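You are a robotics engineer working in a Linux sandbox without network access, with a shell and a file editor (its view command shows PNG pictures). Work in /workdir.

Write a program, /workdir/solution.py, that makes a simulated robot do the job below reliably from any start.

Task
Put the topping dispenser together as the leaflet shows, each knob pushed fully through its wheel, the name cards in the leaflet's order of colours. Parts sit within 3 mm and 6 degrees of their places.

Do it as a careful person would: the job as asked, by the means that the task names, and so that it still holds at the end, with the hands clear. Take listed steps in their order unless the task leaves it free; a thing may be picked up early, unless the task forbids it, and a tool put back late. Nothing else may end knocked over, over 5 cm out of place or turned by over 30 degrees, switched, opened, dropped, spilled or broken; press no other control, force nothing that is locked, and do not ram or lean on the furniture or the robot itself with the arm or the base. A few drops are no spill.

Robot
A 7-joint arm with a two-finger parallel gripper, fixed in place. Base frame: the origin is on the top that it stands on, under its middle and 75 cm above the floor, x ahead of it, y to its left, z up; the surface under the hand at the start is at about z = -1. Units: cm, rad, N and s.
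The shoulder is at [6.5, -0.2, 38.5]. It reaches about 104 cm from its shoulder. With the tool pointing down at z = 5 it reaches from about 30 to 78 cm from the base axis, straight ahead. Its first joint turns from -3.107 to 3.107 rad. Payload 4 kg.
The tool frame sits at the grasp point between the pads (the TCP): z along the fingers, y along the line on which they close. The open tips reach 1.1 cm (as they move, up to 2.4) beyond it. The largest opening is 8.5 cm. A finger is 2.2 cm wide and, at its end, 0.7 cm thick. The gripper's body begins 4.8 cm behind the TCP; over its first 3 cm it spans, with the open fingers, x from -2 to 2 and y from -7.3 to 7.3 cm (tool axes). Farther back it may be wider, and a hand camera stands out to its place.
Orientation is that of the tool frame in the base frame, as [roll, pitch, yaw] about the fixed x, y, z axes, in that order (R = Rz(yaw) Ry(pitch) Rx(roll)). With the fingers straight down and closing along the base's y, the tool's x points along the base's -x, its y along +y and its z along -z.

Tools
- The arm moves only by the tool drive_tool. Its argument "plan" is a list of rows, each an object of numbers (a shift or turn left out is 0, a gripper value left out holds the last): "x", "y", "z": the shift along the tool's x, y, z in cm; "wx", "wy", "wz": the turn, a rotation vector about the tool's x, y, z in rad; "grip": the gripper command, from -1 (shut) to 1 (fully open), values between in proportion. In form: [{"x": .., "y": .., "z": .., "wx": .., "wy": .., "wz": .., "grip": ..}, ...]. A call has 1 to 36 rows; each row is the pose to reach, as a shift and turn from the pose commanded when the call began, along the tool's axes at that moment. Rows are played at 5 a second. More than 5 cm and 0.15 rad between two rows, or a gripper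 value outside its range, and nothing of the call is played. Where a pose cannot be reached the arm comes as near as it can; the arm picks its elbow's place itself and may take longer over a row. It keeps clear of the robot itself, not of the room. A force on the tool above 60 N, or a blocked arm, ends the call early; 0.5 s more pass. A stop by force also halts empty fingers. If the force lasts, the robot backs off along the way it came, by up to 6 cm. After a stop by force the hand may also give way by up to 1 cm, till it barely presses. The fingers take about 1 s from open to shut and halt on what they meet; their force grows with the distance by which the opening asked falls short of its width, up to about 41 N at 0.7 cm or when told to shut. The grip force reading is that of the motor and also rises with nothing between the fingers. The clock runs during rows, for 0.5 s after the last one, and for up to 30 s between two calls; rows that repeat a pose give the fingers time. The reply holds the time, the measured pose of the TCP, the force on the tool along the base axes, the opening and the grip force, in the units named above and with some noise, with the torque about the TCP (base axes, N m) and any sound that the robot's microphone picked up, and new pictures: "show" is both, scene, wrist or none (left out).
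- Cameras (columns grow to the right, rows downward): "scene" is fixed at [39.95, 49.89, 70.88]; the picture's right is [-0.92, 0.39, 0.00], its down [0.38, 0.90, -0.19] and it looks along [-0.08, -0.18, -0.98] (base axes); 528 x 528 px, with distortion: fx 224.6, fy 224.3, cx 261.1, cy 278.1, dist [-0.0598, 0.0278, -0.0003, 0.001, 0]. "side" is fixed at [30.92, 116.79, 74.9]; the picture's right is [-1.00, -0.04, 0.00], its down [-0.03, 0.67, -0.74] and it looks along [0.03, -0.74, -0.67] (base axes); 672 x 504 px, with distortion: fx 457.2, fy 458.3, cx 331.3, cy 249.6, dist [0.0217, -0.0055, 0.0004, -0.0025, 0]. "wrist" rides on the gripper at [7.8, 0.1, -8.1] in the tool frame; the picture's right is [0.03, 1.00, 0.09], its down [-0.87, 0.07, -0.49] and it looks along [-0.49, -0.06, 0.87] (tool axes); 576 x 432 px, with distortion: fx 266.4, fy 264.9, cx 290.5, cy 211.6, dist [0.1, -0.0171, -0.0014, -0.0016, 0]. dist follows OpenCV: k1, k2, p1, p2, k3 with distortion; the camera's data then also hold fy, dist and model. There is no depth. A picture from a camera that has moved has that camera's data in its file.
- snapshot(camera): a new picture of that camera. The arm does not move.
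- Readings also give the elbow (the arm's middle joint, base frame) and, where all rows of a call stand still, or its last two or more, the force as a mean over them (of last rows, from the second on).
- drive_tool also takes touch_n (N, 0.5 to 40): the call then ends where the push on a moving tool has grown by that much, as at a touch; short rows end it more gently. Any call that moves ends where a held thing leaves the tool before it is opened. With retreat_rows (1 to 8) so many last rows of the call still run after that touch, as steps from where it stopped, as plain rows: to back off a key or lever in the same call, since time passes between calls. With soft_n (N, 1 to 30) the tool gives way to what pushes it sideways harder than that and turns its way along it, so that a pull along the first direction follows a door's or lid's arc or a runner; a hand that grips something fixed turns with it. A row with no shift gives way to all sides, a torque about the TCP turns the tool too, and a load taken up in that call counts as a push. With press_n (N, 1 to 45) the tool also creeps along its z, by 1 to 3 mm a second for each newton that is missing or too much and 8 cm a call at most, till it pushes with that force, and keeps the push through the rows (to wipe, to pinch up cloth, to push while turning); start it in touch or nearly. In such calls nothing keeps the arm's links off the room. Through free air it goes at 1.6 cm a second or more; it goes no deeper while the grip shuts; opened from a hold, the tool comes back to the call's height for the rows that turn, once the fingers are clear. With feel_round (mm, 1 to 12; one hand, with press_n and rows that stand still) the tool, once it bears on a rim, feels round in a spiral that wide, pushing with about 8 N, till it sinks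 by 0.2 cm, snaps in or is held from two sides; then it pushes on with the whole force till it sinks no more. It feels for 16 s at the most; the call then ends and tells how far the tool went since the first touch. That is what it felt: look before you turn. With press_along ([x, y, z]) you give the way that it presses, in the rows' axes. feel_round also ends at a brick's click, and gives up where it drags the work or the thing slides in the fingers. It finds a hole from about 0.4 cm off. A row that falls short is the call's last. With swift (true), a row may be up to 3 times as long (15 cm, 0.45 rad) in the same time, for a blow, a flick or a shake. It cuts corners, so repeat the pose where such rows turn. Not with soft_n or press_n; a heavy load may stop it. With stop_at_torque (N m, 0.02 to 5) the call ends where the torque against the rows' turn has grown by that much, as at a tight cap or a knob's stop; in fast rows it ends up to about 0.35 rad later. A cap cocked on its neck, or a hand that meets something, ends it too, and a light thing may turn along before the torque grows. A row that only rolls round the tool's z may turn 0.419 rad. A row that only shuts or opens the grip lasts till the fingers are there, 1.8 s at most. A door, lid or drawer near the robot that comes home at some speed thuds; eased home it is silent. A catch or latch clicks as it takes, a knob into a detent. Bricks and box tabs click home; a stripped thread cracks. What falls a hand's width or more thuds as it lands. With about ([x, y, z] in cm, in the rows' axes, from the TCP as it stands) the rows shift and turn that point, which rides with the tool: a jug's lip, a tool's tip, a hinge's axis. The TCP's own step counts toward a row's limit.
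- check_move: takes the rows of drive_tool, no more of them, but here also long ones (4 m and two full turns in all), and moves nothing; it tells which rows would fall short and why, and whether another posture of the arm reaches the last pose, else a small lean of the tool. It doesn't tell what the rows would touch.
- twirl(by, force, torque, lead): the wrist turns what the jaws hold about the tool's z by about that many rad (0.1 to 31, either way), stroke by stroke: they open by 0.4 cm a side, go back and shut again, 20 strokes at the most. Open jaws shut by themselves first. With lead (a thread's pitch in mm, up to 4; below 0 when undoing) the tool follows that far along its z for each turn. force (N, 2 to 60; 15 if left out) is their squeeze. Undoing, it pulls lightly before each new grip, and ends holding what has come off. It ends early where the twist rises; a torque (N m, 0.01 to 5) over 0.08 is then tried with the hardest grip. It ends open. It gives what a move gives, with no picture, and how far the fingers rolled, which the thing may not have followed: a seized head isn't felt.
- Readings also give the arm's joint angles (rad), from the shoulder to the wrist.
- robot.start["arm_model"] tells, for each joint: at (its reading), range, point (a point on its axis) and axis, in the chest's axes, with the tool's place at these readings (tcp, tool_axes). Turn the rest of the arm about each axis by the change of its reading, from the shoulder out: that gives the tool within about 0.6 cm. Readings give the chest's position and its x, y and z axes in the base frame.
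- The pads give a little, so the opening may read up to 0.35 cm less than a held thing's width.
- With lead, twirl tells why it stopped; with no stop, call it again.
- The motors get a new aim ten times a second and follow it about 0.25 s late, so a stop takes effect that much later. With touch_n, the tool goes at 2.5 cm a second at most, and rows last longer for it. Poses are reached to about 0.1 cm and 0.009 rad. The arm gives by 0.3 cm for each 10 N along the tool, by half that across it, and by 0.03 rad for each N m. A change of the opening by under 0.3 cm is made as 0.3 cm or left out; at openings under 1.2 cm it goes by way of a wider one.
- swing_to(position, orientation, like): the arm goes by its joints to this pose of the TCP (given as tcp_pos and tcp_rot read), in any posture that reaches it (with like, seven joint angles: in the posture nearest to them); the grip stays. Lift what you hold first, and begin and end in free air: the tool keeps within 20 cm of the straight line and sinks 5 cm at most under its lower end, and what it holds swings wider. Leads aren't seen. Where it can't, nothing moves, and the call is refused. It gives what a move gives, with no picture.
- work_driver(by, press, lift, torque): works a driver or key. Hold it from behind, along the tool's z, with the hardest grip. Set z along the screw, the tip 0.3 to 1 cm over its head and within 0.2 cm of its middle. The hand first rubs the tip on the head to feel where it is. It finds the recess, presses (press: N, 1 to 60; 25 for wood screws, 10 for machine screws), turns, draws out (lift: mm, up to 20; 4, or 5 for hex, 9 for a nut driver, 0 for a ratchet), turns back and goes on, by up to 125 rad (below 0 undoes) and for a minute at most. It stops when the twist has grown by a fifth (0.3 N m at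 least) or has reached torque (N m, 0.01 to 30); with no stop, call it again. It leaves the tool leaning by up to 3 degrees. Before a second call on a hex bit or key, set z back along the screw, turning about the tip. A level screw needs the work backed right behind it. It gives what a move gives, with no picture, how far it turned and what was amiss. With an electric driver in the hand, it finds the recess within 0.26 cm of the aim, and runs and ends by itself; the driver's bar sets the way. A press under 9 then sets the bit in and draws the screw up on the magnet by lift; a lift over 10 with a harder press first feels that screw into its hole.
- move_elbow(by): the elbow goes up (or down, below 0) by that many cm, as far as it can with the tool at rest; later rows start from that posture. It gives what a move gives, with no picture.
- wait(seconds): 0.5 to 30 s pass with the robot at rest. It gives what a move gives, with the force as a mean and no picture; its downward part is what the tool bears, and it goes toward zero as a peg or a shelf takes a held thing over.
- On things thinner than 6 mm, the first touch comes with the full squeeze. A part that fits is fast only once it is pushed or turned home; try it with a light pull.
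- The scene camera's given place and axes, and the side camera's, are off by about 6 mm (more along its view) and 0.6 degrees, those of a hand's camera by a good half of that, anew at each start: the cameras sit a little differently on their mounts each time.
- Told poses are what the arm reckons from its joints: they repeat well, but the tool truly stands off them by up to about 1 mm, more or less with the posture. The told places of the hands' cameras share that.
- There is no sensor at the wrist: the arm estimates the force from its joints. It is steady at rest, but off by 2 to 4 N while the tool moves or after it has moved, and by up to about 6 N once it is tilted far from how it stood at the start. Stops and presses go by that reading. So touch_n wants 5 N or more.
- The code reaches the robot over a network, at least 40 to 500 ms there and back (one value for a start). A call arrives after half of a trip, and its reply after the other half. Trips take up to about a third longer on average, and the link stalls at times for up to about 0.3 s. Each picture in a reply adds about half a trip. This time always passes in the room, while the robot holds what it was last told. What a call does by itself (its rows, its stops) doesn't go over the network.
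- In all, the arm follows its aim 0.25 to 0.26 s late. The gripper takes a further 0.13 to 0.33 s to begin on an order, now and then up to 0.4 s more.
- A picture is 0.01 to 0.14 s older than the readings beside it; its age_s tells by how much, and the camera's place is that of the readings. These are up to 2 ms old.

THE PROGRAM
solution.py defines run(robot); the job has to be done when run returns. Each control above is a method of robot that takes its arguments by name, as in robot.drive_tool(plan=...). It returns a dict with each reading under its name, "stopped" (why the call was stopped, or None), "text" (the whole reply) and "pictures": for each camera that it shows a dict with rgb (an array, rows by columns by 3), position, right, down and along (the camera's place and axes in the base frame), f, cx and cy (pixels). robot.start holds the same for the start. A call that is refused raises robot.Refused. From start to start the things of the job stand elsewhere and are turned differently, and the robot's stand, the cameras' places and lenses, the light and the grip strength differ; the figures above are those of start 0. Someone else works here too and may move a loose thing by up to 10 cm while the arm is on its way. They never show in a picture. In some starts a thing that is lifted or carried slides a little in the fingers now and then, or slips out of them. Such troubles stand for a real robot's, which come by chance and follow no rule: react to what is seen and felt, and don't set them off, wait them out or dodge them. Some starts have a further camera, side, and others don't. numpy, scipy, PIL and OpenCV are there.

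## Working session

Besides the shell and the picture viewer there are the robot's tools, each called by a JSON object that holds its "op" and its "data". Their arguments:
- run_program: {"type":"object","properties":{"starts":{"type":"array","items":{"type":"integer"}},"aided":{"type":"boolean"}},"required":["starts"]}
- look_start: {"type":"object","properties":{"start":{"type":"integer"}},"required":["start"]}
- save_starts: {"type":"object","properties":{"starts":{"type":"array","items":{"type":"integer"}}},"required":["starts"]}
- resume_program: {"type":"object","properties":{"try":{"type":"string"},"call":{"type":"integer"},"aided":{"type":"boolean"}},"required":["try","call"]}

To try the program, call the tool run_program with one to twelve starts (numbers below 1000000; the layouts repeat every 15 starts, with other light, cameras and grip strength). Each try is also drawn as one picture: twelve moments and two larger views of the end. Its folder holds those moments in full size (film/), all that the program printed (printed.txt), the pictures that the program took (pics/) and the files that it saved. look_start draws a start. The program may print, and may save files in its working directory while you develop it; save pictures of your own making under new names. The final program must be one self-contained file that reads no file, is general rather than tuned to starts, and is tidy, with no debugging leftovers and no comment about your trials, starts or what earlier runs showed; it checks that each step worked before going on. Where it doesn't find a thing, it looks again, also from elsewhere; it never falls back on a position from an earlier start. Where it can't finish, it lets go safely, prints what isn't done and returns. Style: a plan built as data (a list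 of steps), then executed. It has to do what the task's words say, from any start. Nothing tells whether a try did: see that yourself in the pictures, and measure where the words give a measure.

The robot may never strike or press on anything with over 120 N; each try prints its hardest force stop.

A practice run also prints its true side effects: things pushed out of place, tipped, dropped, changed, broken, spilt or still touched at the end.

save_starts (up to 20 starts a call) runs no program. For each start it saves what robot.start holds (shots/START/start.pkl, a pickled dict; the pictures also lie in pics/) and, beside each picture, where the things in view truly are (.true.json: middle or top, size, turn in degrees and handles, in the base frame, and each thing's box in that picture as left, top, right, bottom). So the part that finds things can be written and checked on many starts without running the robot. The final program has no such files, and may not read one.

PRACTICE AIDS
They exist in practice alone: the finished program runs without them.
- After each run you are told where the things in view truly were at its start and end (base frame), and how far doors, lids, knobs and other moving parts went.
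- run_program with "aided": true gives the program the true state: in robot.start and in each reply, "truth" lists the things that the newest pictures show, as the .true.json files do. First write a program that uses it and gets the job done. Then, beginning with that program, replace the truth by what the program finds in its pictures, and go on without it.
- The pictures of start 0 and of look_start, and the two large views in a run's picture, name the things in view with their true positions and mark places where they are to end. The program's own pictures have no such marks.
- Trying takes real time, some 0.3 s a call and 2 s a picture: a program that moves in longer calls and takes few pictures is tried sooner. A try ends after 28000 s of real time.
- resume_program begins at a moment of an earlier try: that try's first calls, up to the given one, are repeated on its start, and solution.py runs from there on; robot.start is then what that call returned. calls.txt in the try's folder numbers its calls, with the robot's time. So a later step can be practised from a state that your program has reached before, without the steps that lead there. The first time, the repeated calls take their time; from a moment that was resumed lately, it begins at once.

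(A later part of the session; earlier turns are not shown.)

```bash
cd /workdir; cat src/h_hand.py src/i_survey.py
```

```text
# ----------------------------------------------------------------------------------------------
# The hand: where it may go, and what its camera sees
# ----------------------------------------------------------------------------------------------

SIGHT = rotation(-15 * DEG * Y) @ Z  # between the fingertips and the top of the picture, in the tool frame
LEANS = [np.eye(4)] + [turn(rotation(Z * way * DEG) @ X, lean * DEG)
                       for lean in (15, 30, 45) for way in range(0, 360, 45)]
ATTITUDES = both(turns(Z, 16), [POINTING_DOWN @ lean for lean in LEANS])


def within_reach(pose):
    """The pose, drawn in or pushed out as far as the arm needs."""
    out = pose[:3, 3] - WRIST_TO_TCP * pose[:3, 2] - SHOULDER
    radius = math.hypot(*out[:2])
    least, most = (math.sqrt(max(stretch ** 2 - out[2] ** 2, 16.0 ** 2)) for stretch in (27.0, 72.0))
    return moved(pose, out * (1, 1, 0) * (clamp(radius, least, most) / radius - 1))


class Hand:
    ROOMY = 1.5

    def __init__(self, robot, bench):
        self.arm, self.bench, self.camera = Arm(robot), bench, Camera()
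        self.mount = inverse(self.arm.pose) @ told_pose(robot.start["pictures"]["wrist"])
        self.held = None

    def gap(self, pose, room):
        """The room round the hand and what it holds."""
        gap = room.hand_gap(pose, self.arm.opening)
        return gap if self.held is None else room.gap(pose @ self.held.pose, self.held.kind.hull, gap)

    def lowest(self, pose):
        """The height of the lowest point of the hand and what it holds."""
        corners = [hand_shape(round(self.arm.opening, 1)).corners]
        if self.held is not None:
            corners.append(apply(self.held.pose, self.held.kind.hull.corners))
        return apply(pose, np.vstack(corners))[:, 2].min()

    def open_ways(self, pose, offsets, room):
        """The poses at some offsets that a straight way leads to, the roomy ways first."""
        for need in np.unique(np.minimum(self.gap(pose, room), (self.ROOMY, 0.4)))[::-1] - 0.2:
            for end in (within_reach(moved(pose, offset)) for offset in offsets):
                if strain(joints_for(end)) < math.inf and all(self.gap(between, room) > need
                                                              for between in steps_between(pose, end, 2)):
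                    yield end

    def exits(self, pose, height, room, count):
        """Up to count poses at a height that are reached upwards, backwards, or slanting."""
        if pose[2, 3] > height - 1:
            return [pose]
        ways = np.vstack([Z, 0.3 * Z - pose[:3, 2], np.c_[polygon(0.45, 8), np.ones(8)]])
        return list(itertools.islice(self.open_ways(pose, ways / ways[:, 2:] * (height - pose[2, 3]), room), count))

    def corners(self, start, goal, room):
        """The two corners of the lowest clear way between two poses that leads up, across and down; or None."""
        now = self.arm.joints
        for height in (0, 8, 13, 18, 24, 30, 36, 44):
            for up, down in itertools.product(*(self.exits(pose, height, room, 1 + 2 * (height > 40)) for pose in (start, goal))):
                across = [pose for pose, _ in sweep(up, now if up is start else now + wrapped(joints_for(up) - now), down)]
                short = len(across) < 3
                need = min([self.ROOMY] + [self.gap(pose, room) for pose in (start, goal) if short]) - 0.2
                if (short or min(map(self.lowest, across)) > self.bench.clutter_height(across) + 0.7) and \
                        all(self.gap(pose, room) > need for pose in across):
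                    return up, down
        return None

    def route(self, goal):
        """The next corner and the last of a clear way to a pose. Under an overhang it leads aside first."""
        room = self.bench.room()
        corners = self.corners(self.arm.pose, goal, room)
        if corners:
            return corners
        for aside in self.open_ways(self.arm.pose, np.c_[polygon(4.5, 8), np.zeros(8)], room):
            if self.corners(aside, goal, room):
                return aside, None
        raise Trouble("there is no clear way for the hand")

    def go(self, goal, before_descent=None):
        arm = self.arm
        up, down = self.route(goal)
        while up is not arm.pose and arm.follow([up]):
            up, down = self.route(goal)
        arrived = up is arm.pose and arm.swing(down)
        if arrived and down is not goal:
            if before_descent:
                before_descent()
            high = [pose for pose in steps_between(down, goal, 1) if self.lowest(pose) > self.bench.table + 13]
            arrived = arm.follow(high[-1:], 3) and arm.follow([goal], 3, 1, touch_n=15)
        if not arrived:
            raise Trouble(f"the arm didn't get there ({arm.stopped or 'out of reach'})")

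    def look(self):
        picture = self.arm.robot.snapshot(camera="wrist")["pictures"]["wrist"]
        riders = [Body(finger_shape(round(self.arm.opening, 1)), told_pose(picture) @ inverse(self.mount))]
        if self.held is not None:
            self.held.on = riders[0]
            riders.append(self.held)
        return View(picture, self.camera, riders)

    def look_at(self, target, distance, dislike):
        """Looks at a point from the free pose that is least disliked."""
        room, now, options = self.bench.room(), self.arm.joints, []
        for attitude in ATTITUDES:
            pose = moved(attitude, target - attitude[:3, :3] @ (self.mount[:3, 3] + distance * SIGHT))
            joints = joints_for(pose)
            if strain(joints) < math.inf:
                options.append((dislike(pose) + 0.3 * strain(joints) + 0.1 * np.abs(joints - now).max(), pose))
        for _, pose in sorted(options, key=lambda option: option[0]):
            if self.gap(pose, room) > self.ROOMY:
                self.go(pose)
                return self.look()
        raise Trouble("the camera can't be brought into place")


def along(direction):
    """Dislikes poses by how far their line of sight is from a direction."""
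    return lambda pose: np.linalg.norm(pose[:3, :3] @ SIGHT - unit(np.array(direction, float)))


def unlike(earlier, direction=(0, 0, 0)):
    """Dislikes poses by how like they are to one of some earlier ones, and by how far they look off a direction."""
    def contrast(pose, other):
        change = pose - other
        return np.linalg.norm(change[2, :3]) + 0.5 * np.linalg.norm(change[:2, 0]) + np.linalg.norm(change[:2, 2])

    return lambda pose: 3 * along(direction)(pose) - min((contrast(pose, other) for other in earlier), default=0)

# ----------------------------------------------------------------------------------------------
# Looking round for the things
# ----------------------------------------------------------------------------------------------

WORK_AREA = (-52, 60), (-42, 24)  # in the stand's frame
ON_TABLE, ON_TRAY = [TRAY, CATCHER, LID, CHUTE, WHEEL, HOPPER], [*CARDS.values(), KNOB]


class Survey:
    def __init__(self, hand):
        self.hand, self.bench, self.views = hand, hand.bench, []

    def take_stock(self):
        bench = self.bench
        bench.headroom = 29.0
        self.find_stand()
        self.overlook(33, 42, -Z)
        self.calibrate()
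        if not self.find([LEAFLET], lambda kind: [squares(bench.stand.pose, (-30, 66), (-6, 44), 14)]):
            raise Trouble("the leaflet wasn't found")
        bench.headroom = 13.0
        self.circle_stand()
        self.calibrate()
        self.find(ON_TABLE, self.anywhere)
        bench.headroom = 0.0
        for tray in bench.of(TRAY):
            for direction in ((0, 0.6, -1), (0, -0.4, -1)):
                self.glance(tray.middle, 26, along(tray.pose[:3, :3] @ direction))
        for kind in ON_TRAY:
            for region in self.on_tray(kind):
                bench.search(kind, self.views, region, kind.count)
        self.look_everywhere()
        self.map_table()

    def map_table(self):
        """Finds where the table is bare, but for the things of the job: there it shows even and in its tint."""
        bench = self.bench
        points = bench.tiles(*(np.array(WORK_AREA) + (-8, 8)), 2)
        seen, bare = np.zeros((2, len(points)))
        for view in self.views:
            sight, pixels = points - view.pose[:3, 3], view.project(points)
            open_to_view = view.shows(pixels) & (unit(sight)[:, 2] < -0.6)
            for offset in np.c_[polygon(1.2, 4), np.zeros(4)]:
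                open_to_view &= view.expect(points + offset, bench.parts + view.riders)[1] == NOTHING
            seen += open_to_view
            bare += open_to_view & (sample(view.table_mask, pixels[None])[0] > 0)
        own = np.min([part.kind.hull.distance(apply(inverse(part.place), points)) for part in bench.parts
                      if part.kind not in (ROBOT, LEAFLET)], 0) < 3
        free = own | (bare > 0.45 * seen)
        bench.spots, bench.foreign = points[free], points[~free]

    def look_again(self, spot):
        """Looks round a spot, and searches for whatever is missing or no longer where it was."""
        def near(kind):
            return self.on_tray(kind) + [squares(frame(spot), 12, 12, 14 if kind.shape.radius > 10 else 6, **self.fallen(kind))]

        bench, self.views, spot = self.bench, [], np.array([*spot[:2], self.bench.table])
        bench.headroom = 13.0
        for direction in ((0, 0, -1), (0.5, 0.3, -1), (-0.5, 0.3, -1), (0, -0.5, -1)):
            self.glance(spot, 34, along(bench.stand.pose[:3, :3] @ direction))
        for part in [part for part in bench.parts if part.kind in ON_TABLE + ON_TRAY and part.on is None]:
            others = [other for other in bench.parts if other is not part and other.kind is not TRAY]
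            views = [view for view in self.views if view.share_seen(part.corners, others) > 0.9]
            if len(views) > 1 and bench.settle(part, views, 0.02) < bench.SURE:
                bench.parts.remove(part)
        self.check_stand()
        self.search(ON_TABLE + ON_TRAY, near)
        bench.headroom = 0.0

    def look_everywhere(self):
        self.bench.headroom = 13.0
        self.find(ON_TABLE + ON_TRAY, self.however)
        self.bench.headroom = 0.0

    def check_stand(self):
        """Follows the stand, with all that is on it, if it has been moved."""
        bench, stand, before, everything = self.bench, self.bench.stand, self.bench.stand.pose, self.bench.parts
        views = [view for view in self.views if view.share_seen(stand.corners) > 0.6]
        if len(views) > 1 and bench.settle(stand, views, 0.01) < bench.SURE:
            bench.parts = [part for part in everything if stand not in (part, part.on)]
            found = bench.search(STAND, views, squares(before, 0, 0, 14, slacks=[(0.01, 0)]))
            stand.pose, bench.parts = found[0].pose if found else before, everything

    def glance(self, target, distance, dislike):
        with contextlib.suppress(Trouble):
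            self.views.append(self.hand.look_at(target, distance, dislike))

    def overlook(self, spacing, distance, direction):
        for spot in self.bench.tiles(*WORK_AREA, spacing):
            self.glance(spot, distance, along(self.bench.stand.pose[:3, :3] @ direction))

    def circle_stand(self):
        poses = []
        for bay in (0, 1, 1, 0, -1, -1):
            self.glance(apply(self.bench.stand.pose, (bay * 7, -2, 7)), 24, unlike(poses))
            poses.append(self.hand.arm.pose)

    def find_stand(self):
        """Sweeps high over the table till the stand shows."""
        bench, side = self.bench, math.copysign(1, self.hand.arm.pose[1, 3])
        region = squares(shift(34), 14, 42, 14, slacks=[(0.8, 0)])
        for bearing in (25, 60, -25, 0, -60, 90, -90):
            facing = frame(SHOULDER * (1, 1, 0)) @ turn(Z, side * bearing * DEG)
            self.hand.go(facing @ shift(46, 0, 40) @ turn(Z, side * 90 * DEG) @ turn(Y, -15 * DEG) @ POINTING_DOWN)
            self.views.append(self.hand.look())
            for stand in bench.search(STAND, self.views[-1:], region):
                self.glance(stand.middle, 42, along(-Z))
                if bench.settle(stand, self.views[-1:], 0.8, STAND.lookalikes) > 0.6:
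                    bench.stand = stand
                    return bench.level()
                bench.parts.remove(stand)
        raise Trouble("the stand wasn't found")

    def calibrate(self):
        """Finds the camera's error of mounting and the table's height from all views of the stand."""
        bench = self.bench
        beliefs = [Belief(bench.stand, 1.5, (0.02, 0.02, 3)), Belief(self.hand.camera, (0.3, 0.3, 0.6), 0.4)]
        for reaches in ((16, 12, 8, 5), (8, 4, 2.5, 2)):
            agreement = fit([(view, bench.stand) for view in self.views], beliefs, bench.parts, reaches)
        if agreement < bench.SURE:
            raise Trouble("the stand can't be made out")
        bench.level()

    def anywhere(self, kind, **how):
        return [squares(self.bench.stand.pose, *WORK_AREA, 14 if kind.shape.radius > 10 else 7, **how)]

    def on_tray(self, kind):
        y, z, slide = (-7, 2.25, 4.5) if kind is KNOB else (0, 0.4, 2)
        return [Region(apply(tray.pose, [(x, y, 0) for x in (-7.6, 0, 7.6)]), slide, [shift(z=z)], [tray])
                for tray in self.bench.of(TRAY) if kind in ON_TRAY]

    @staticmethod
    def fallen(kind):
        return dict(rests=kind.rests, slacks=[(0.05, 0), (0.4, 25 / kind.shape.radius)])

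    def however(self, kind):
        return self.on_tray(kind) + self.anywhere(kind, **self.fallen(kind))

    def search(self, kinds, where):
        """Searches the views for the missing things of some kinds. True if none is missing then."""
        for kind in kinds:
            for region in where(kind):
                for part in self.bench.search(kind, self.views, region, self.bench.missing(kind)):
                    if kind in CARDS.values() and part.pose[2, 2] < 0.7:
                        self.read_card(part)
        return not any(map(self.bench.missing, kinds))

    def read_card(self, card):
        """Finds which way up a card that lies flat is: its light name is in its upper half."""
        def lightness(pose):
            return sum(sample(view.rgb, view.project(apply(pose, CARD_NAME) + 0.2 * Z)).mean() for view in views)

        self.glance(card.middle, 28, along(-Z))
        views = self.bench.best_views(self.views, card.middle, 3, 2)
        self.bench.settle(card, views, 0.02)
        card.pose = max(card.pose, card.pose @ shift(z=3.4) @ turn(Y, math.pi), key=lightness)

    def find(self, kinds, where):
        """Searches, and takes more views from elsewhere while things are missing."""
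        for direction in ((0.3, 0.4, -1), (-0.3, -0.3, -1)):
            if self.search(kinds, where):
                return True
            self.overlook(25, 36, direction)
        return self.search(kinds, where)

    def read_colours(self):
        """The cards' colours in the leaflet's picture from above, from left to right."""
        def colour_at(x, y, half_width):
            patch = np.stack([*np.meshgrid(np.linspace(-half_width, half_width, 25) + x, np.linspace(-0.15, 0.15, 5) + y),
                              np.zeros((5, 25))], -1)
            return np.median(sample(view.rgb, view.project(apply(leaflet.pose @ LEAFLET_PAGE, patch))).mean(0), 0) + 1

        leaflet, = self.bench.of(LEAFLET)
        for direction, distance in (((0, 0.6, -1), 22), ((0.3, 0.4, -1), 19), ((-0.3, 0.9, -1), 25), ((0, 0.2, -1), 30)):
            self.glance(apply(leaflet.pose @ LEAFLET_PAGE, LEAFLET_STRIPS[1]), distance,
                        along(leaflet.pose[:3, :3] @ direction))
            view = self.views[-1]
            self.bench.settle(leaflet, [view] + self.bench.best_views(self.views[:-1], leaflet.middle, 15, 2))
            grey = np.median([colour_at(x, y, 0.6) for x, y, _ in np.array(LEAFLET_STRIPS[:2]) + 2.8 * X], 0)
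            hues = [hue(np.log(colour_at(x, y, 1.2) / grey)) for x, y, _ in LEAFLET_STRIPS]
            for order in itertools.permutations(CARD_COLOURS):
                if all(seen @ unit(hue(np.log(CARD_COLOURS[name]))) > max(0.75 * np.linalg.norm(seen), 0.04)
                       for seen, name in zip(hues, order)):
                    return order
        raise Trouble("the leaflet's order of colours can't be read")
```

```bash
cd /workdir; cat src/j_choice.py src/l_run.py
```

```text
# ----------------------------------------------------------------------------------------------
# Choosing a part, a grasp and a way round to put it
# ----------------------------------------------------------------------------------------------

HOVER, LIFT, STANDOFF = 7.0, 2.5, 3.0
TO_FINGERTIPS = turn(Y, -33 * DEG)  # from the tool's z to the camera's line of sight to them


@dataclass(eq=False)
class Target:
    pose: np.ndarray  # where a part is let go
    way_out: np.ndarray  # from there to where it is just free
    final: bool = True  # False on the table
    twist: float = 0.0

    def offset(self, standoff):
        return self.way_out + standoff * unit(self.way_out)

    def barred(self, kind, room):
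        """Whether a part of a kind would run into something on its way in."""
        return any(room.gap(moved(self.pose, share * self.offset(STANDOFF)), kind.hull) < 0.1 for share in (0, 0.5, 1))

    def tools(self, grasp, share):
        """The tool's pose there; with a twist, the two at a share of it, just before a finger grazes the host."""
        if not self.twist:
            return [self.pose @ grasp]
        return [self.pose @ shift(y=-1) @ turn(Y, side * share * self.twist) @ grasp for side in (-1, 1)]

    def effort(self, grasp):
        """How awkward a grasp is there. Part of the twist will do, at a cost."""
        return min(cost + max(effort(tool, self.offset(STANDOFF)) for tool in self.tools(grasp, share))
                   for share, cost in ((1, 0), (0.55, 5))[:1 + bool(self.twist)])


@dataclass
class Transfer:
    part: Part
    grasp: Grasp
    target: Target
    twin: np.ndarray
    cost: float

    def stations(self):
        """Where the hand takes the part and where it lets go: its pose, its way from there and its opening."""
        return [(self.part.place @ self.grasp.pose, LIFT * Z, self.grasp.opening)] + [
            (tool, self.target.offset(STANDOFF), release_opening(self.grasp.width))
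            for tool in self.target.tools(self.twin @ self.grasp.pose, 0.55)]

    def meets(self, other):
        """Whether the hand or the part would run into another part."""
        room = Room([other], -math.inf)
        return self.target.barred(self.part.kind, room) or any(crowding(*at, room) == math.inf for at in self.stations())


def backed(tool, cm=HOVER):
    return tool @ shift(z=-cm)


def release_opening(width):
    return max(width + 0.7, 1.3)


def effort(tool, offset):
    """How awkward it is to be at a pose, to back off from it and to move from it by an offset."""
    if tilt(tool) > 62 * DEG:
        return math.inf
    grazing = max(tilt(tool @ TO_FINGERTIPS) - 50 * DEG, 0)
    return (3 * tilt(tool) ** 2 + 6 * grazing ** 2
            + max(strain(joints_for(pose)) for pose in (tool, backed(tool), moved(tool, offset))))


def crowding(tool, offset, opening, room):
    """How near the hand comes to things meanwhile."""
    gap = 0.8
    for pose in (tool, *(backed(tool, cm) for cm in (1, 2.5, 4.5, HOVER)), moved(tool, offset / 2), moved(tool, offset)):
        gap = room.hand_gap(pose, opening, gap)
        if gap < 0.08:
            return math.inf
    return 2 * (0.8 - gap) ** 2


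class Chooser:
    """Weighs the ways to move one of some like parts."""

    def __init__(self, bench, parts):
        self.bench, self.parts, self.kind = bench, parts, parts[0].kind
        self.rooms, self.crowdings = {part: bench.room(part) for part in parts}, {}
        self.takes = [(grasp, part, effort(part.place @ grasp.pose, LIFT * Z)) for grasp in self.kind.grasps
                      for part in parts]
        self.takes = [take for take in self.takes if take[2] < math.inf]

    def crowding(self, part, tool, offset, opening):
        key = part, (tool.round(3) + 0.0).tobytes(), opening
        if key not in self.crowdings:
            self.crowdings[key] = crowding(tool, offset, opening, self.rooms[part])
        return self.crowdings[key]

    def options(self, target):
        for grasp, takes in itertools.groupby(self.takes, key=lambda take: take[0]):
            if grasp.cost < 0.5 or not target.final:
                puts = [(twin, target.effort(twin @ grasp.pose)) for twin in self.kind.twins]
                for (_, part, take), (twin, put) in itertools.product(takes, puts):
                    if put < math.inf:
                        turning = 0.5 * apart(part.place, target.pose @ twin)[1]
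                        yield Transfer(part, grasp, target, twin, grasp.cost + take + put + turning)

    def transfer(self, target):
        """The easiest way to bring a part to a target in one grasp, or None."""
        bars = [part for part in self.bench.strays() if target.barred(self.kind, Room([part], -math.inf))]
        best, least = None, math.inf
        for option in sorted(self.options(target), key=lambda option: option.cost):
            if option.cost < least and all(bar is option.part for bar in bars):
                take, *puts = option.stations()
                option.cost += self.crowding(option.part, *take)
                if option.cost < least:
                    option.cost += (max(self.crowding(option.part, *put) for put in puts)
                                    + 0.03 * np.abs(joints_for(take[0]) - joints_for(puts[0][0])).max())
                if option.cost < least:
                    best, least = option, option.cost
        return best

    def unblock(self, target):
        """A way to lay aside another part that is in the way of a transfer to a target, or None."""
        strays = self.bench.strays()
        wanted = Chooser(self.bench.without(strays), self.parts).transfer(target)
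        for stray in strays if wanted else ():
            if stray is not wanted.part and wanted.meets(stray):
                transfer = Chooser(self.bench, [stray]).detour(lambda laid: not wanted.meets(laid), stray.kind.rests[:1])
                if transfer:
                    return transfer
        return None

    def detour(self, suits, rests):
        """A way to lay a part on the table so that it suits, or else on a face from which it can be turned so."""
        for rest in rests:
            for stop in itertools.islice(table_places(self.bench, self.kind, rest), 80):
                if rest is not rests[0] or suits(Part(self.kind, stop.pose)):
                    transfer = self.transfer(stop)
                    if transfer:
                        return transfer
        return None


def table_places(bench, kind, attitude):
    """Free places on the table for a part in an attitude: handy and roomy ones first, and well spread."""
    def dislike(spot):
        return abs(math.hypot(*spot[:2]) - 52) - 3 * min(cdist([spot[:2]], taken).min(), 12)

    parts = bench.parts + [Part(DOORSTEP, bench.stand.pose)]
    taken = np.vstack([bench.foreign] + [apply(part.place, part.kind.hull.skin) for part in parts])[:, :2]
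    room, attitude, spots = Room(parts, -math.inf), lying(kind.shape, attitude)[0], sorted(bench.spots, key=dislike)
    attitude = moved(attitude, -apply(attitude, kind.shape.middle) * (1, 1, 0))
    while spots:
        for yaw in (0, 45, -45, 90, -90, 135, -135, 180):
            pose = frame(spots[0]) @ turn(Z, heading(bench.stand.pose) + yaw * DEG) @ attitude
            if room.gap(pose, kind.hull) > 1 and kind.hull.distance(apply(inverse(pose), bench.foreign)).min() > 3:
                yield Target(pose, 0.3 * Z, final=False)
        spots = [spot for spot in spots if math.dist(spot, spots[0]) > 7]

# ----------------------------------------------------------------------------------------------
# The job
# ----------------------------------------------------------------------------------------------

TRIES = 12


def make_plan(colours):
    """The leaflet's steps in its order; then the outer parts once more, to see that they still sit."""
    chutes, wheels, knobs, hoppers, lids = ([Step(kind, bay, STACK[:k]) for bay in BAYS] for k, kind in enumerate(STACK))
    catcher, cards = Step(CATCHER, 0), [Step(CARDS[colour], bay) for bay, colour in zip(BAYS, colours)]
    return [catcher, Step(LID), *chutes, *wheels, *knobs, Step(HOPPER), *hoppers, *lids, *cards, catcher, *lids]


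class Job:
    def __init__(self, robot):
        self.bench = Bench()
        self.hand = Hand(robot, self.bench)
        self.survey, self.fitter = Survey(self.hand), Fitter(self.hand)

    def carry_out(self, step):
        """Works at a step till it is seen to be done. Returns None, or why it isn't."""
        if not all(self.bench.fitted(kind, step.bay) for kind in step.needs):
            return "an earlier part is missing"
        troubles = ["it doesn't sit in its place"]
        for _ in range(TRIES):
            try:
                self.empty_hand()
                if self.fitter.advance(step):
                    return None
            except Trouble as trouble:
                troubles.append(str(trouble))
                self.recover(step)
                if troubles.count(str(trouble)) > (1 if self.bench.missing(step.kind) else 3):
                    break
        return troubles[-1]

    def empty_hand(self):
        if self.hand.arm.holding:
            self.fitter.put_aside()
        self.hand.held = None

    def recover(self, step):
        """Frees the hand and sees how things stand where the trouble was."""
        bench, spot = self.bench, self.hand.arm.pose[:3, 3]
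        for _ in range(2):
            with contextlib.suppress(Trouble):
                self.empty_hand()
                if bench.missing(step.kind) and step.bay in BAYS and not bench.fitted(step.kind, step.bay) \
                        and math.dist(spot[:2], bench.seat(step.kind, step.bay)[:2, 3]) < 20:
                    self.fitter.look_into(step)
                self.survey.look_again(spot)
                return self.survey.look_everywhere()

    def finish(self):
        """Leaves the hand empty and high above everything."""
        with contextlib.suppress(Trouble):
            self.empty_hand()
            pose = self.hand.arm.pose
            self.hand.go(within_reach(moved(pose, Z * max(36 - pose[2, 3], 0))))


def run(robot):
    job = Job(robot)
    try:
        job.survey.take_stock()
        plan = make_plan(job.survey.read_colours())
    except Trouble as trouble:
        plan = []
        print(f"Nothing is done: {trouble}.")
    reasons = {step: job.carry_out(step) for step in plan}
    job.finish()
    for step, reason in reasons.items():
        if reason:
            print(f"Not done: {step}: {reason}.")
```

```bash
cd /workdir; cat src/k_job.py
```

```text
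# ----------------------------------------------------------------------------------------------
# Fitting one part
# ----------------------------------------------------------------------------------------------

@dataclass(frozen=True)
class Step:
    kind: Kind
    bay: int = None  # without a bay, the parts of the kind are only laid within reach
    needs: tuple = ()  # the kinds that have to be in its bay before it

    def __str__(self):
        return self.kind.name + {None: "s within reach", -1: " (left)", 0: " (middle)", 1: " (right)"}[self.bay]


PROBES = [(0, 0), (0, 0), (1, 0), (-1, 0), (0, 1), (0, -1), (1.5, 1), (-1.5, -1), (1.5, -1), (-1.5, 1)]
STROKES = np.tile([1, 1, 0, -1, -1, 0], 4) / 3, np.tile([1, 2, 3, 2, 1, 0, -1, -2, -3, -2, -1, 0], 2) / 3  # short, full
FROM_THE_FRONT = [(0, 1, -0.8), (1, 1, -0.8), (-1, 1, -0.8)]
FROM_ABOVE = [(0.7, 0.1, -1), (-0.7, 0.1, -1), (0, 0.1, -1)]


def shortfalls(kind):
    """How a part may stand off its seat: offsets, each with its spread in cm and degrees. The first is none."""
    out, hole = kind.outward, shift(y=KNOB_SHOULDER)
    offsets = [(frame(short * out), cm, degrees) for short, cm, degrees in ((0, 0.08, 1), (0.4, 0.25, 4), (0.9, 0.3, 5))]
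    if kind is KNOB:
        offsets += [(hole @ turn(X, droop * DEG) @ inverse(hole) @ frame(short * out), 0.3, 4)
                    for short in np.arange(1.6, 5.3, 0.7) for droop in (0, 12, 24)]
    return offsets


class Fitter:
    def __init__(self, hand):
        self.hand, self.arm, self.bench = hand, hand.arm, hand.bench
        self.origins = {}  # where parts lay before they were taken

    def advance(self, step):
        """Does the next thing that a step needs. True once it is seen to be done."""
        if step.bay is None:
            return self.free_up(step.kind)
        part = self.bench.fitted(step.kind, step.bay)
        if part is None:
            self.fetch(step)
        elif not self.inspect(step, part):
            self.bench.parts.remove(part)
            raise Trouble("it doesn't show in its place")
        elif self.bench.seated(part):
            return True
        elif step.kind.twist:
            self.push_on(step, part)
        elif step.kind.pushes:
            self.push_home(step, part)
        else:
            self.release(part)
            raise Trouble("it doesn't sit in its place")
        return False

    def fetch(self, step):
        """Takes a part and puts it in, or lays it down so that it can be."""
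        loose, target = self.bench.loose(step.kind), self.target(step)
        if not loose:
            raise Trouble("it wasn't found")
        in_the_way = [part for part in loose if part.corners[:, 2].min() > self.bench.table + 5]
        chooser = Chooser(self.bench, in_the_way or loose)
        transfer = (chooser.transfer(target) or chooser.unblock(target)
                    or chooser.detour(lambda part: Chooser(self.bench, [part]).transfer(target), step.kind.rests))
        if transfer is None:
            raise Trouble("no grasp brings it there")
        self.take(transfer)
        if not transfer.target.final:
            return self.lay_down(transfer.target.pose @ transfer.twin)
        self.bring(step, transfer.twin, transfer.grasp)
        (self.work_in if step.kind.twist else self.insert)(step, transfer.twin)
        self.let_go(step)
        if step.kind.pushes:
            self.push_home(step, transfer.part)

    def free_up(self, kind):
        """Lays down elsewhere a part that the arm couldn't reach past the hoppers. True if there is none."""
        def reachable(part):
            return Chooser(self.bench.built_up(), [part]).transfer(Target(part.place, 0.3 * Z))

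        for part in self.bench.loose(kind):
            transfer = not reachable(part) and Chooser(self.bench, [part]).detour(reachable, kind.rests[:1])
            if transfer:
                self.take(transfer)
                self.lay_down(transfer.target.pose @ transfer.twin)
                return False
        return True

    def look_into(self, step):
        """Sees whether a lost part has stayed in its place, or part way in."""
        part = Part(step.kind, self.bench.seat(step.kind, step.bay))
        self.bench.add(part, step.bay)
        with contextlib.suppress(Trouble):
            if self.inspect(step, part):
                return
        self.bench.parts.remove(part)

    def target(self, step):
        seat = self.bench.seat(step.kind, step.bay)
        return Target(seat @ frame(step.kind.short), seat[:3, :3] @ step.kind.way_in, twist=step.kind.twist)

    def tool_for(self, step, twin, standoff=None):
        """The tool pose that has the held part at its target, or free of its host by a standoff."""
        target = self.target(step)
        offset = 0 if standoff is None else target.offset(standoff)
        return moved(target.pose @ twin @ inverse(self.hand.held.pose), offset)

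    @staticmethod
    def release(part):
        part.ride(None)
        part.bay = None

    # Seeing

    def see_held(self, view):
        """Finds how the held part sits between the fingers: much as before, or slid down and swung round."""
        def belief(aside, down, degrees):
            return Belief(part, (aside, 0.03, down), (0.4, degrees, 0.4), pads)

        part, before, others = self.hand.held, self.hand.held.pose, self.bench.parts
        sinking = unit(-view.riders[0].pose[2, :3] * (1, 0, 1))
        pads = frame(1.3 * Z, np.c_[np.cross(Y, sinking), Y, sinking])
        slid, guesses = belief(0.1, 0.3, 10), []
        outcomes = [(refit([view], belief(0.08, 0.015, 2), others, 10), part.pose)]
        if outcomes[0][0] < 0.6 or apart(inverse(before), inverse(part.pose))[0] > 0.08:
            for swing, slide in itertools.product(range(-24, 25, 6), (0.1, 0.7)):
                part.pose = pads @ shift(z=slide) @ turn(Y, swing * DEG) @ inverse(pads) @ before
                guesses.append((seek([view], belief(0.2, 0.3, 3), others, 24), part.pose))
            for _, part.pose in ranked(guesses)[:4]:
                seek([view], belief(0.1, 0.15, 2), others, 10)
                outcomes.append((fit([(view, part)], [slid], others) - 0.06, part.pose))
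        agreement, part.pose = ranked(outcomes)[0]
        if agreement < 0.3:
            part.pose = before
            raise Trouble("it can't be made out between the fingers")
        return agreement

    def see_stand(self, views):
        bench, stand, before = self.bench, self.bench.stand, self.bench.stand.pose
        stand.pose = frame((*before[:2, 3], bench.table)) @ turn(Z, heading(before))
        agreement = refit(views, Belief(stand, (0.2, 0.2, 0.01), (0.05, 0.05, 0.7)), bench.parts)
        if agreement < 0.35:
            stand.pose = before
            if sum(len(Outline(view, stand, bench.parts).points) for view in views) > 100:
                raise Trouble("the stand isn't where it was")
        return agreement

    def see_host(self, views, step):
        """Finds the stand, and the part on it that takes the step's."""
        agreement, host = self.see_stand(views), self.bench.host(step.kind, step.bay)
        if host is not self.bench.stand:
            self.bench.snug(host)
            belief = Belief(host, (0.1, 0.1, 0.01), (0.15, 0.15, 1.5))
            agreement = refit(views, belief, self.bench.parts, 8)
            if agreement < self.bench.SURE:
                host.pose = belief.pose
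        return agreement

    def see_both(self, step):
        view = self.hand.look()
        self.see_held(view)
        return self.see_host([view], step)

    def see_wheel(self, views, wheel):
        """How well a fitted wheel shows, and how far it has spun on its axle."""
        outcomes = []
        for spin in range(-24, 25, 12):
            self.bench.reseat(wheel, (0, 0, 0, 0, spin * DEG, 0))
            outcomes.append((refit(views, Belief(wheel, (0.02, 0.1, 0.02), (0.5, 5, 0.5)), self.bench.parts), wheel.pose))
        agreement, wheel.pose = ranked(outcomes)[0]
        return agreement, wrapped(self.bench.off_seat(wheel)[4], 60 * DEG)

    def see_knob_and_chute(self, step):
        """Follows the held knob and its chute as they yield to a push.

        Returns how far the knob is short of its seat, by how many degrees the chute leans back,
        and by how many the knob points above the chute's axle.
        """
        bench, view, knob = self.bench, self.hand.look(), self.hand.held
        chute = bench.host(KNOB, step.bay)
        with contextlib.suppress(Trouble):
            self.see_stand([view])
        bench.reseat(chute, 0.7 * bench.off_seat(chute))
        for belief in (Belief(chute, (0.1, 0.1, 0.03), (3, 0.5, 1.5), chute.pose @ shift(0, 2.8, SPIGOT)),
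                       Belief(knob, (0.1, 0.005, 0.1), (2, 0.3, 1), shift(z=1.8))):
            if refit([view], belief, bench.parts) < 0.35:
                belief.thing.pose = belief.pose
        inside = inverse(bench.seat(KNOB, step.bay)) @ knob.place
        return -inside[1, 3], -bench.off_seat(chute)[3] / DEG, inside[2, 1] / DEG

    def measure(self, step, part, views):
        """How well a part that was put in shows, at its seat or on its way there."""
        bench, outcomes = self.bench, []
        self.see_host(views, step)
        spin = self.see_wheel(views, part)[1] if part.kind is WHEEL else bench.off_seat(part)[4] * (part.kind is KNOB)
        for k, (offset, cm, degrees) in enumerate(shortfalls(step.kind)):
            bench.reseat(part, difference(np.eye(4), offset @ turn(Y, spin)))
            belief = Belief(part, (cm, cm, cm / 2), degrees, part.pose @ frame(part.shape.middle))
            outcomes.append((refit(views, belief, bench.parts) - 0.04 * bool(k), part.pose))
        agreement, part.pose = ranked(outcomes)[0]
        return agreement

    def inspect(self, step, part):
        """Looks at a part that was put in, from two sides at least. False if it doesn't show at all."""
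        views, poses, start = [self.hand.look()], [self.arm.pose], part.pose
        for direction in FROM_ABOVE if step.kind is KNOB else FROM_THE_FRONT:
            part.pose = start
            views.append(self.hand.look_at(part.middle, 22, unlike(poses, self.bench.stand.pose[:3, :3] @ direction)))
            poses.append(self.arm.pose)
            seen = self.measure(step, part, views) > 0.4
            if seen and self.bench.seated(part):
                break
        return seen

    # Taking and letting go

    def grip(self, part, grasp):
        arm, hand, bench = self.arm, self.hand, self.bench
        arm.set_opening(grasp.opening)
        planned = part.place @ grasp.pose
        hand.go(backed(planned))
        agreement = bench.settle(part, [hand.look()], 0.015)
        tool = part.place @ grasp.pose
        cm, rad = apart(planned, tool)
        bench.parts.remove(part)
        if agreement < bench.SURE or cm > 0.7 or rad > 0.15:
            raise Trouble("it isn't where it was")
        if arm.follow([backed(tool, HOVER - 1.5), tool], touch_n=9):
            arm.close_on(grasp.width, part.kind.squeeze)
        if not arm.holding:
            self.withdraw(grasp.opening)
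            raise Trouble("the fingers didn't close on it")
        part.pose, hand.held = inverse(nudged(grasp.pose, difference(tool, arm.pose) * (1, 0, 1, 0, 1, 0))), part

    def take(self, transfer):
        self.grip(transfer.part, transfer.grasp)
        if transfer.part.kind in ON_TRAY:
            self.origins = {transfer.part: [Target(self.arm.pose @ transfer.part.pose, 0.3 * Z, final=False)]}
        self.arm.follow([moved(self.arm.aim, LIFT * Z)], 0.8, rest=1)
        self.see_held(self.hand.look())

    def withdraw(self, opening):
        self.arm.set_opening(opening)
        self.arm.follow([backed(self.arm.aim, cm) for cm in (1, 2.5, HOVER)], 2.5, rest=1)

    def let_go(self, step=None):
        """Leaves the held part where it is: on the table, or as the part of a step."""
        part, self.hand.held = self.hand.held, None
        part.pose, part.on = self.arm.pose @ part.pose, None
        self.bench.add(part, step and step.bay)
        self.withdraw(self.arm.opening + 0.35 if step and step.kind.twist else release_opening(self.arm.opening))

    def lay_down(self, pose):
        tool = pose @ inverse(self.hand.held.pose)
        self.hand.go(moved(tool, STANDOFF * Z))
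        with contextlib.suppress(Trouble):
            self.see_held(self.hand.look())
        tool = pose @ inverse(self.hand.held.pose)
        self.arm.follow([moved(tool, 1.7 * Z), tool], 0.4, touch_n=8)
        self.let_go()

    def put_aside(self):
        """Puts the held part back on the tray, or on a free place of the table; failing that, down where it is."""
        part, room = self.hand.held, self.bench.room()
        places = (table_places(self.bench, part.kind, rest) for rest in (*part.kind.rests, self.arm.pose @ part.pose))
        for target in itertools.chain(self.origins.get(part, ()), *places):
            for twin in sorted(part.kind.twins, key=lambda twin: tilt(target.pose @ twin @ inverse(part.pose))):
                tool, offset = target.pose @ twin @ inverse(part.pose), target.offset(STANDOFF)
                if effort(tool, offset) < math.inf and crowding(tool, offset, self.arm.opening + 0.7, room) < math.inf:
                    return self.lay_down(target.pose @ twin)
        self.arm.follow([moved(self.arm.pose, (self.bench.table - self.hand.lowest(self.arm.pose)) * Z)], 0.4, touch_n=6)
        self.let_go()

    # Putting in

    def bring(self, step, twin, grasp):
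        """Carries the held part to just before its place, and lines it up there by sight."""
        hand, arm = self.hand, self.arm
        hand.go(self.tool_for(step, twin, STANDOFF), lambda: self.see_stand([hand.look()]))
        for _ in range(3):
            self.see_both(step)
            tool = self.tool_for(step, twin, step.kind.standoff)
            if effort(tool, 0) == math.inf or self.bench.room().hand_gap(tool, arm.opening) < -0.1 \
                    or difference(grasp.pose, inverse(hand.held.pose))[2] < -step.kind.slack:
                raise Trouble("it has slid too far in the fingers")
            cm, rad = apart(arm.pose, tool)
            if cm < 0.15 and rad < 0.02:
                break
            if not arm.follow([self.tool_for(step, twin, STANDOFF), tool], rest=1, touch_n=9):
                arm.follow([self.tool_for(step, twin, STANDOFF)], rest=1)
            arm.sync()

    def insert(self, step, twin):
        """Leads the part in; where it meets a rim, it looks again and tries a little to one side."""
        arm, inward = self.arm, -unit(self.target(step).way_out)
        aside = unit(np.cross(inward, arm.pose[:3, 0]))
        for probe in 1.3 * step.kind.play * np.array(PROBES) @ (np.cross(inward, aside), aside):
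            entry, end = (moved(self.tool_for(step, twin, standoff), probe) for standoff in (0.4, None))
            arm.follow([entry], 1, rest=1)
            arm.follow([end], 0.2, touch_n=8)
            if apart(arm.pose, end)[0] < 0.3:
                return
            arm.follow([entry, self.tool_for(step, twin, step.kind.standoff)], 0.5, rest=1)
            arm.sync()
            self.see_both(step)
        raise Trouble("it didn't go in")

    def work_in(self, step, twin):
        """Sets a knob's tip into the hole, sees that the chute hasn't given way to it, and drives it home."""
        for _ in range(3):
            before = self.target(step).pose
            self.arm.follow([self.tool_for(step, twin, -0.45)], 0.15, rest=1)
            if self.see_both(step) > self.bench.SURE and apart(before, self.target(step).pose)[0] < 0.2:
                return self.drive_home(step, twin)
            self.arm.follow([self.tool_for(step, twin, 0.8)], 0.15, rest=1)
            self.see_both(step)
            self.arm.follow([self.tool_for(step, twin, 0.5)], rest=1)
        raise Trouble("its tip didn't find the hole")

    def drive_home(self, step, twin):
        """Pushes a knob through its tight holes, turning it to and fro so that a light push is enough.

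        The arm's give tells the push. The knob has to bear down meanwhile, or it would tip the chute, and the hand
        dips by as much as the knob then yields between the pads. At the end it leans away, to keep off the chute.
        """
        def tool(depth, angle, dip=0.0, down=0.05):
            return (bench.stand.pose @ seat @ shift(0, depth + KNOB_HEAD, -down) @ turn(X, -dip * DEG)
                    @ shift(y=-KNOB_HEAD) @ turn(Y, angle) @ grasp)

        def reached():
            return difference(bench.stand.pose @ seat, arm.pose @ inverse(grasp))[1]

        def free(angle):
            return strain(joints_for(tool(-1, angle))) < math.inf and room.hand_gap(tool(-1, angle), arm.opening) > 0

        arm, bench, room, grasp = self.arm, self.bench, self.bench.room(), twin @ inverse(self.hand.held.pose)
        seat = inverse(bench.stand.pose) @ bench.seat(KNOB, step.bay)
        ends = [[0, *itertools.takewhile(free, np.linspace(0, side * KNOB.twist, 12)[1:])][-1] for side in (-1, 1)]
        short, give, dip, extra, lean, stalls = -reached(), 0.0, 1.0, 0.0, 0.0, 0
        while stalls < 9 and reached() < 0.8:
            depth, strokes = reached(), STROKES[int(short > 0.3 or stalls % 2)]
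            gives = np.linspace(give, min(give + 0.35 * (lean < 5), 0.6 + 0.02 * stalls), len(strokes))
            dips = np.linspace(dip, np.interp(short, (0.2, 0.33, 0.9, 2.2), (-2, 3 + extra, 3 + extra, 4.5 + extra)), len(strokes))
            arm.follow([tool(depth + give, angle, dip, 0.05 + 0.45 * give + clamp(0.1 * (lean - 1.5), 0, 0.25))
                        for give, angle, dip in zip(gives, np.interp(strokes, (-1, 0, 1), (ends[0], 0, ends[1])), dips)], rest=1)
            gain = reached() - depth
            give, dip = max(gives[-1] - gain, 0), dips[-1]
            short, lean, kink = self.see_knob_and_chute(step)
            extra = clamp(extra + 0.5 * (kink - 2.5), 0, 5)
            if short < -0.05 or short < 0.12 + 0.02 * stalls and gain < 0.1 and give > 0.4:
                break
            if gain < 0.05:
                stalls += 1
                give *= bool(stalls % 3)
        self.line_up_wheel(step, functools.partial(tool, reached() + 0.1, dip=dip), ends)

    def line_up_wheel(self, step, tool, ends):
        """Turns the held knob till two vanes of its wheel stand equally high again."""
        wheel, angle = self.bench.fitted(WHEEL, step.bay), 0.0
        for _ in range(4):
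            self.arm.follow([tool(angle)], 0.2, rest=1)
            view = self.hand.look()
            with contextlib.suppress(Trouble):
                self.see_host([view], step)
            agreement, off = self.see_wheel([view], wheel)
            if agreement < self.bench.SURE or abs(off) < 2.5 * DEG:
                break
            angle = clamp(angle - off, *ends)
        self.arm.follow([tool(angle - clamp(angle, -4 * DEG, 4 * DEG))])

    def push_on(self, step, knob):
        """Takes hold of a knob that is part way in, and drives it further."""
        bench, target, spin = self.bench, self.target(step), self.bench.off_seat(knob)[4]
        x, y, z = apply(inverse(knob.place) @ target.pose, KNOB_SHOULDER * Y)
        knob.pose, short = knob.pose @ shift(x, 0, z) @ turn(Y, -spin), y - KNOB_SHOULDER
        self.release(knob)
        transfer = Chooser(bench.without([bench.host(KNOB, step.bay)]), [knob]).transfer(target)
        if transfer is None or math.hypot(x, z) > 0.5 or y > KNOB_TIP - 0.3:
            bench.parts.remove(knob)
            raise Trouble("it can't be driven further")
        opening = clamp(transfer.grasp.width + short, transfer.grasp.width + 0.4, transfer.grasp.opening)
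        self.grip(knob, replace(transfer.grasp, opening=opening))
        self.arm.follow([target.pose @ shift(y=-short) @ transfer.twin @ inverse(knob.pose)], 0.2, rest=1)
        self.drive_home(step, transfer.twin)
        self.let_go(step)

    def push_home(self, step, part):
        """Pushes a part the rest of the way with the shut fingers."""
        arm, room, seat = self.arm, self.bench.room(part), self.bench.seat(step.kind, step.bay)
        arm.set_opening(0)
        back = seat[:3, 1] * (step.kind.short[1] - 1.0)
        poke = min(step.kind.pushes, key=lambda poke: effort(seat @ poke, back) + crowding(seat @ poke, back, 0, room)
                   + 0.05 * np.abs(joints_for(seat @ poke) - arm.joints).max())
        self.hand.go(backed(moved(seat @ poke, back), 3))
        self.see_stand([self.hand.look()])
        seat = self.bench.seat(step.kind, step.bay)
        arm.follow([moved(seat @ poke, back)], touch_n=9)
        arm.follow([seat @ shift(y=0.08) @ poke], 0.25, touch_n=9)
        self.bench.reseat(part, difference(seat, arm.pose @ inverse(poke)) * (0, 1, 0, 0, 0, 0))
        clear = moved(arm.pose, -seat[:3, 1])
        arm.follow([clear, backed(clear, 5)], 2.5, rest=1)
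```

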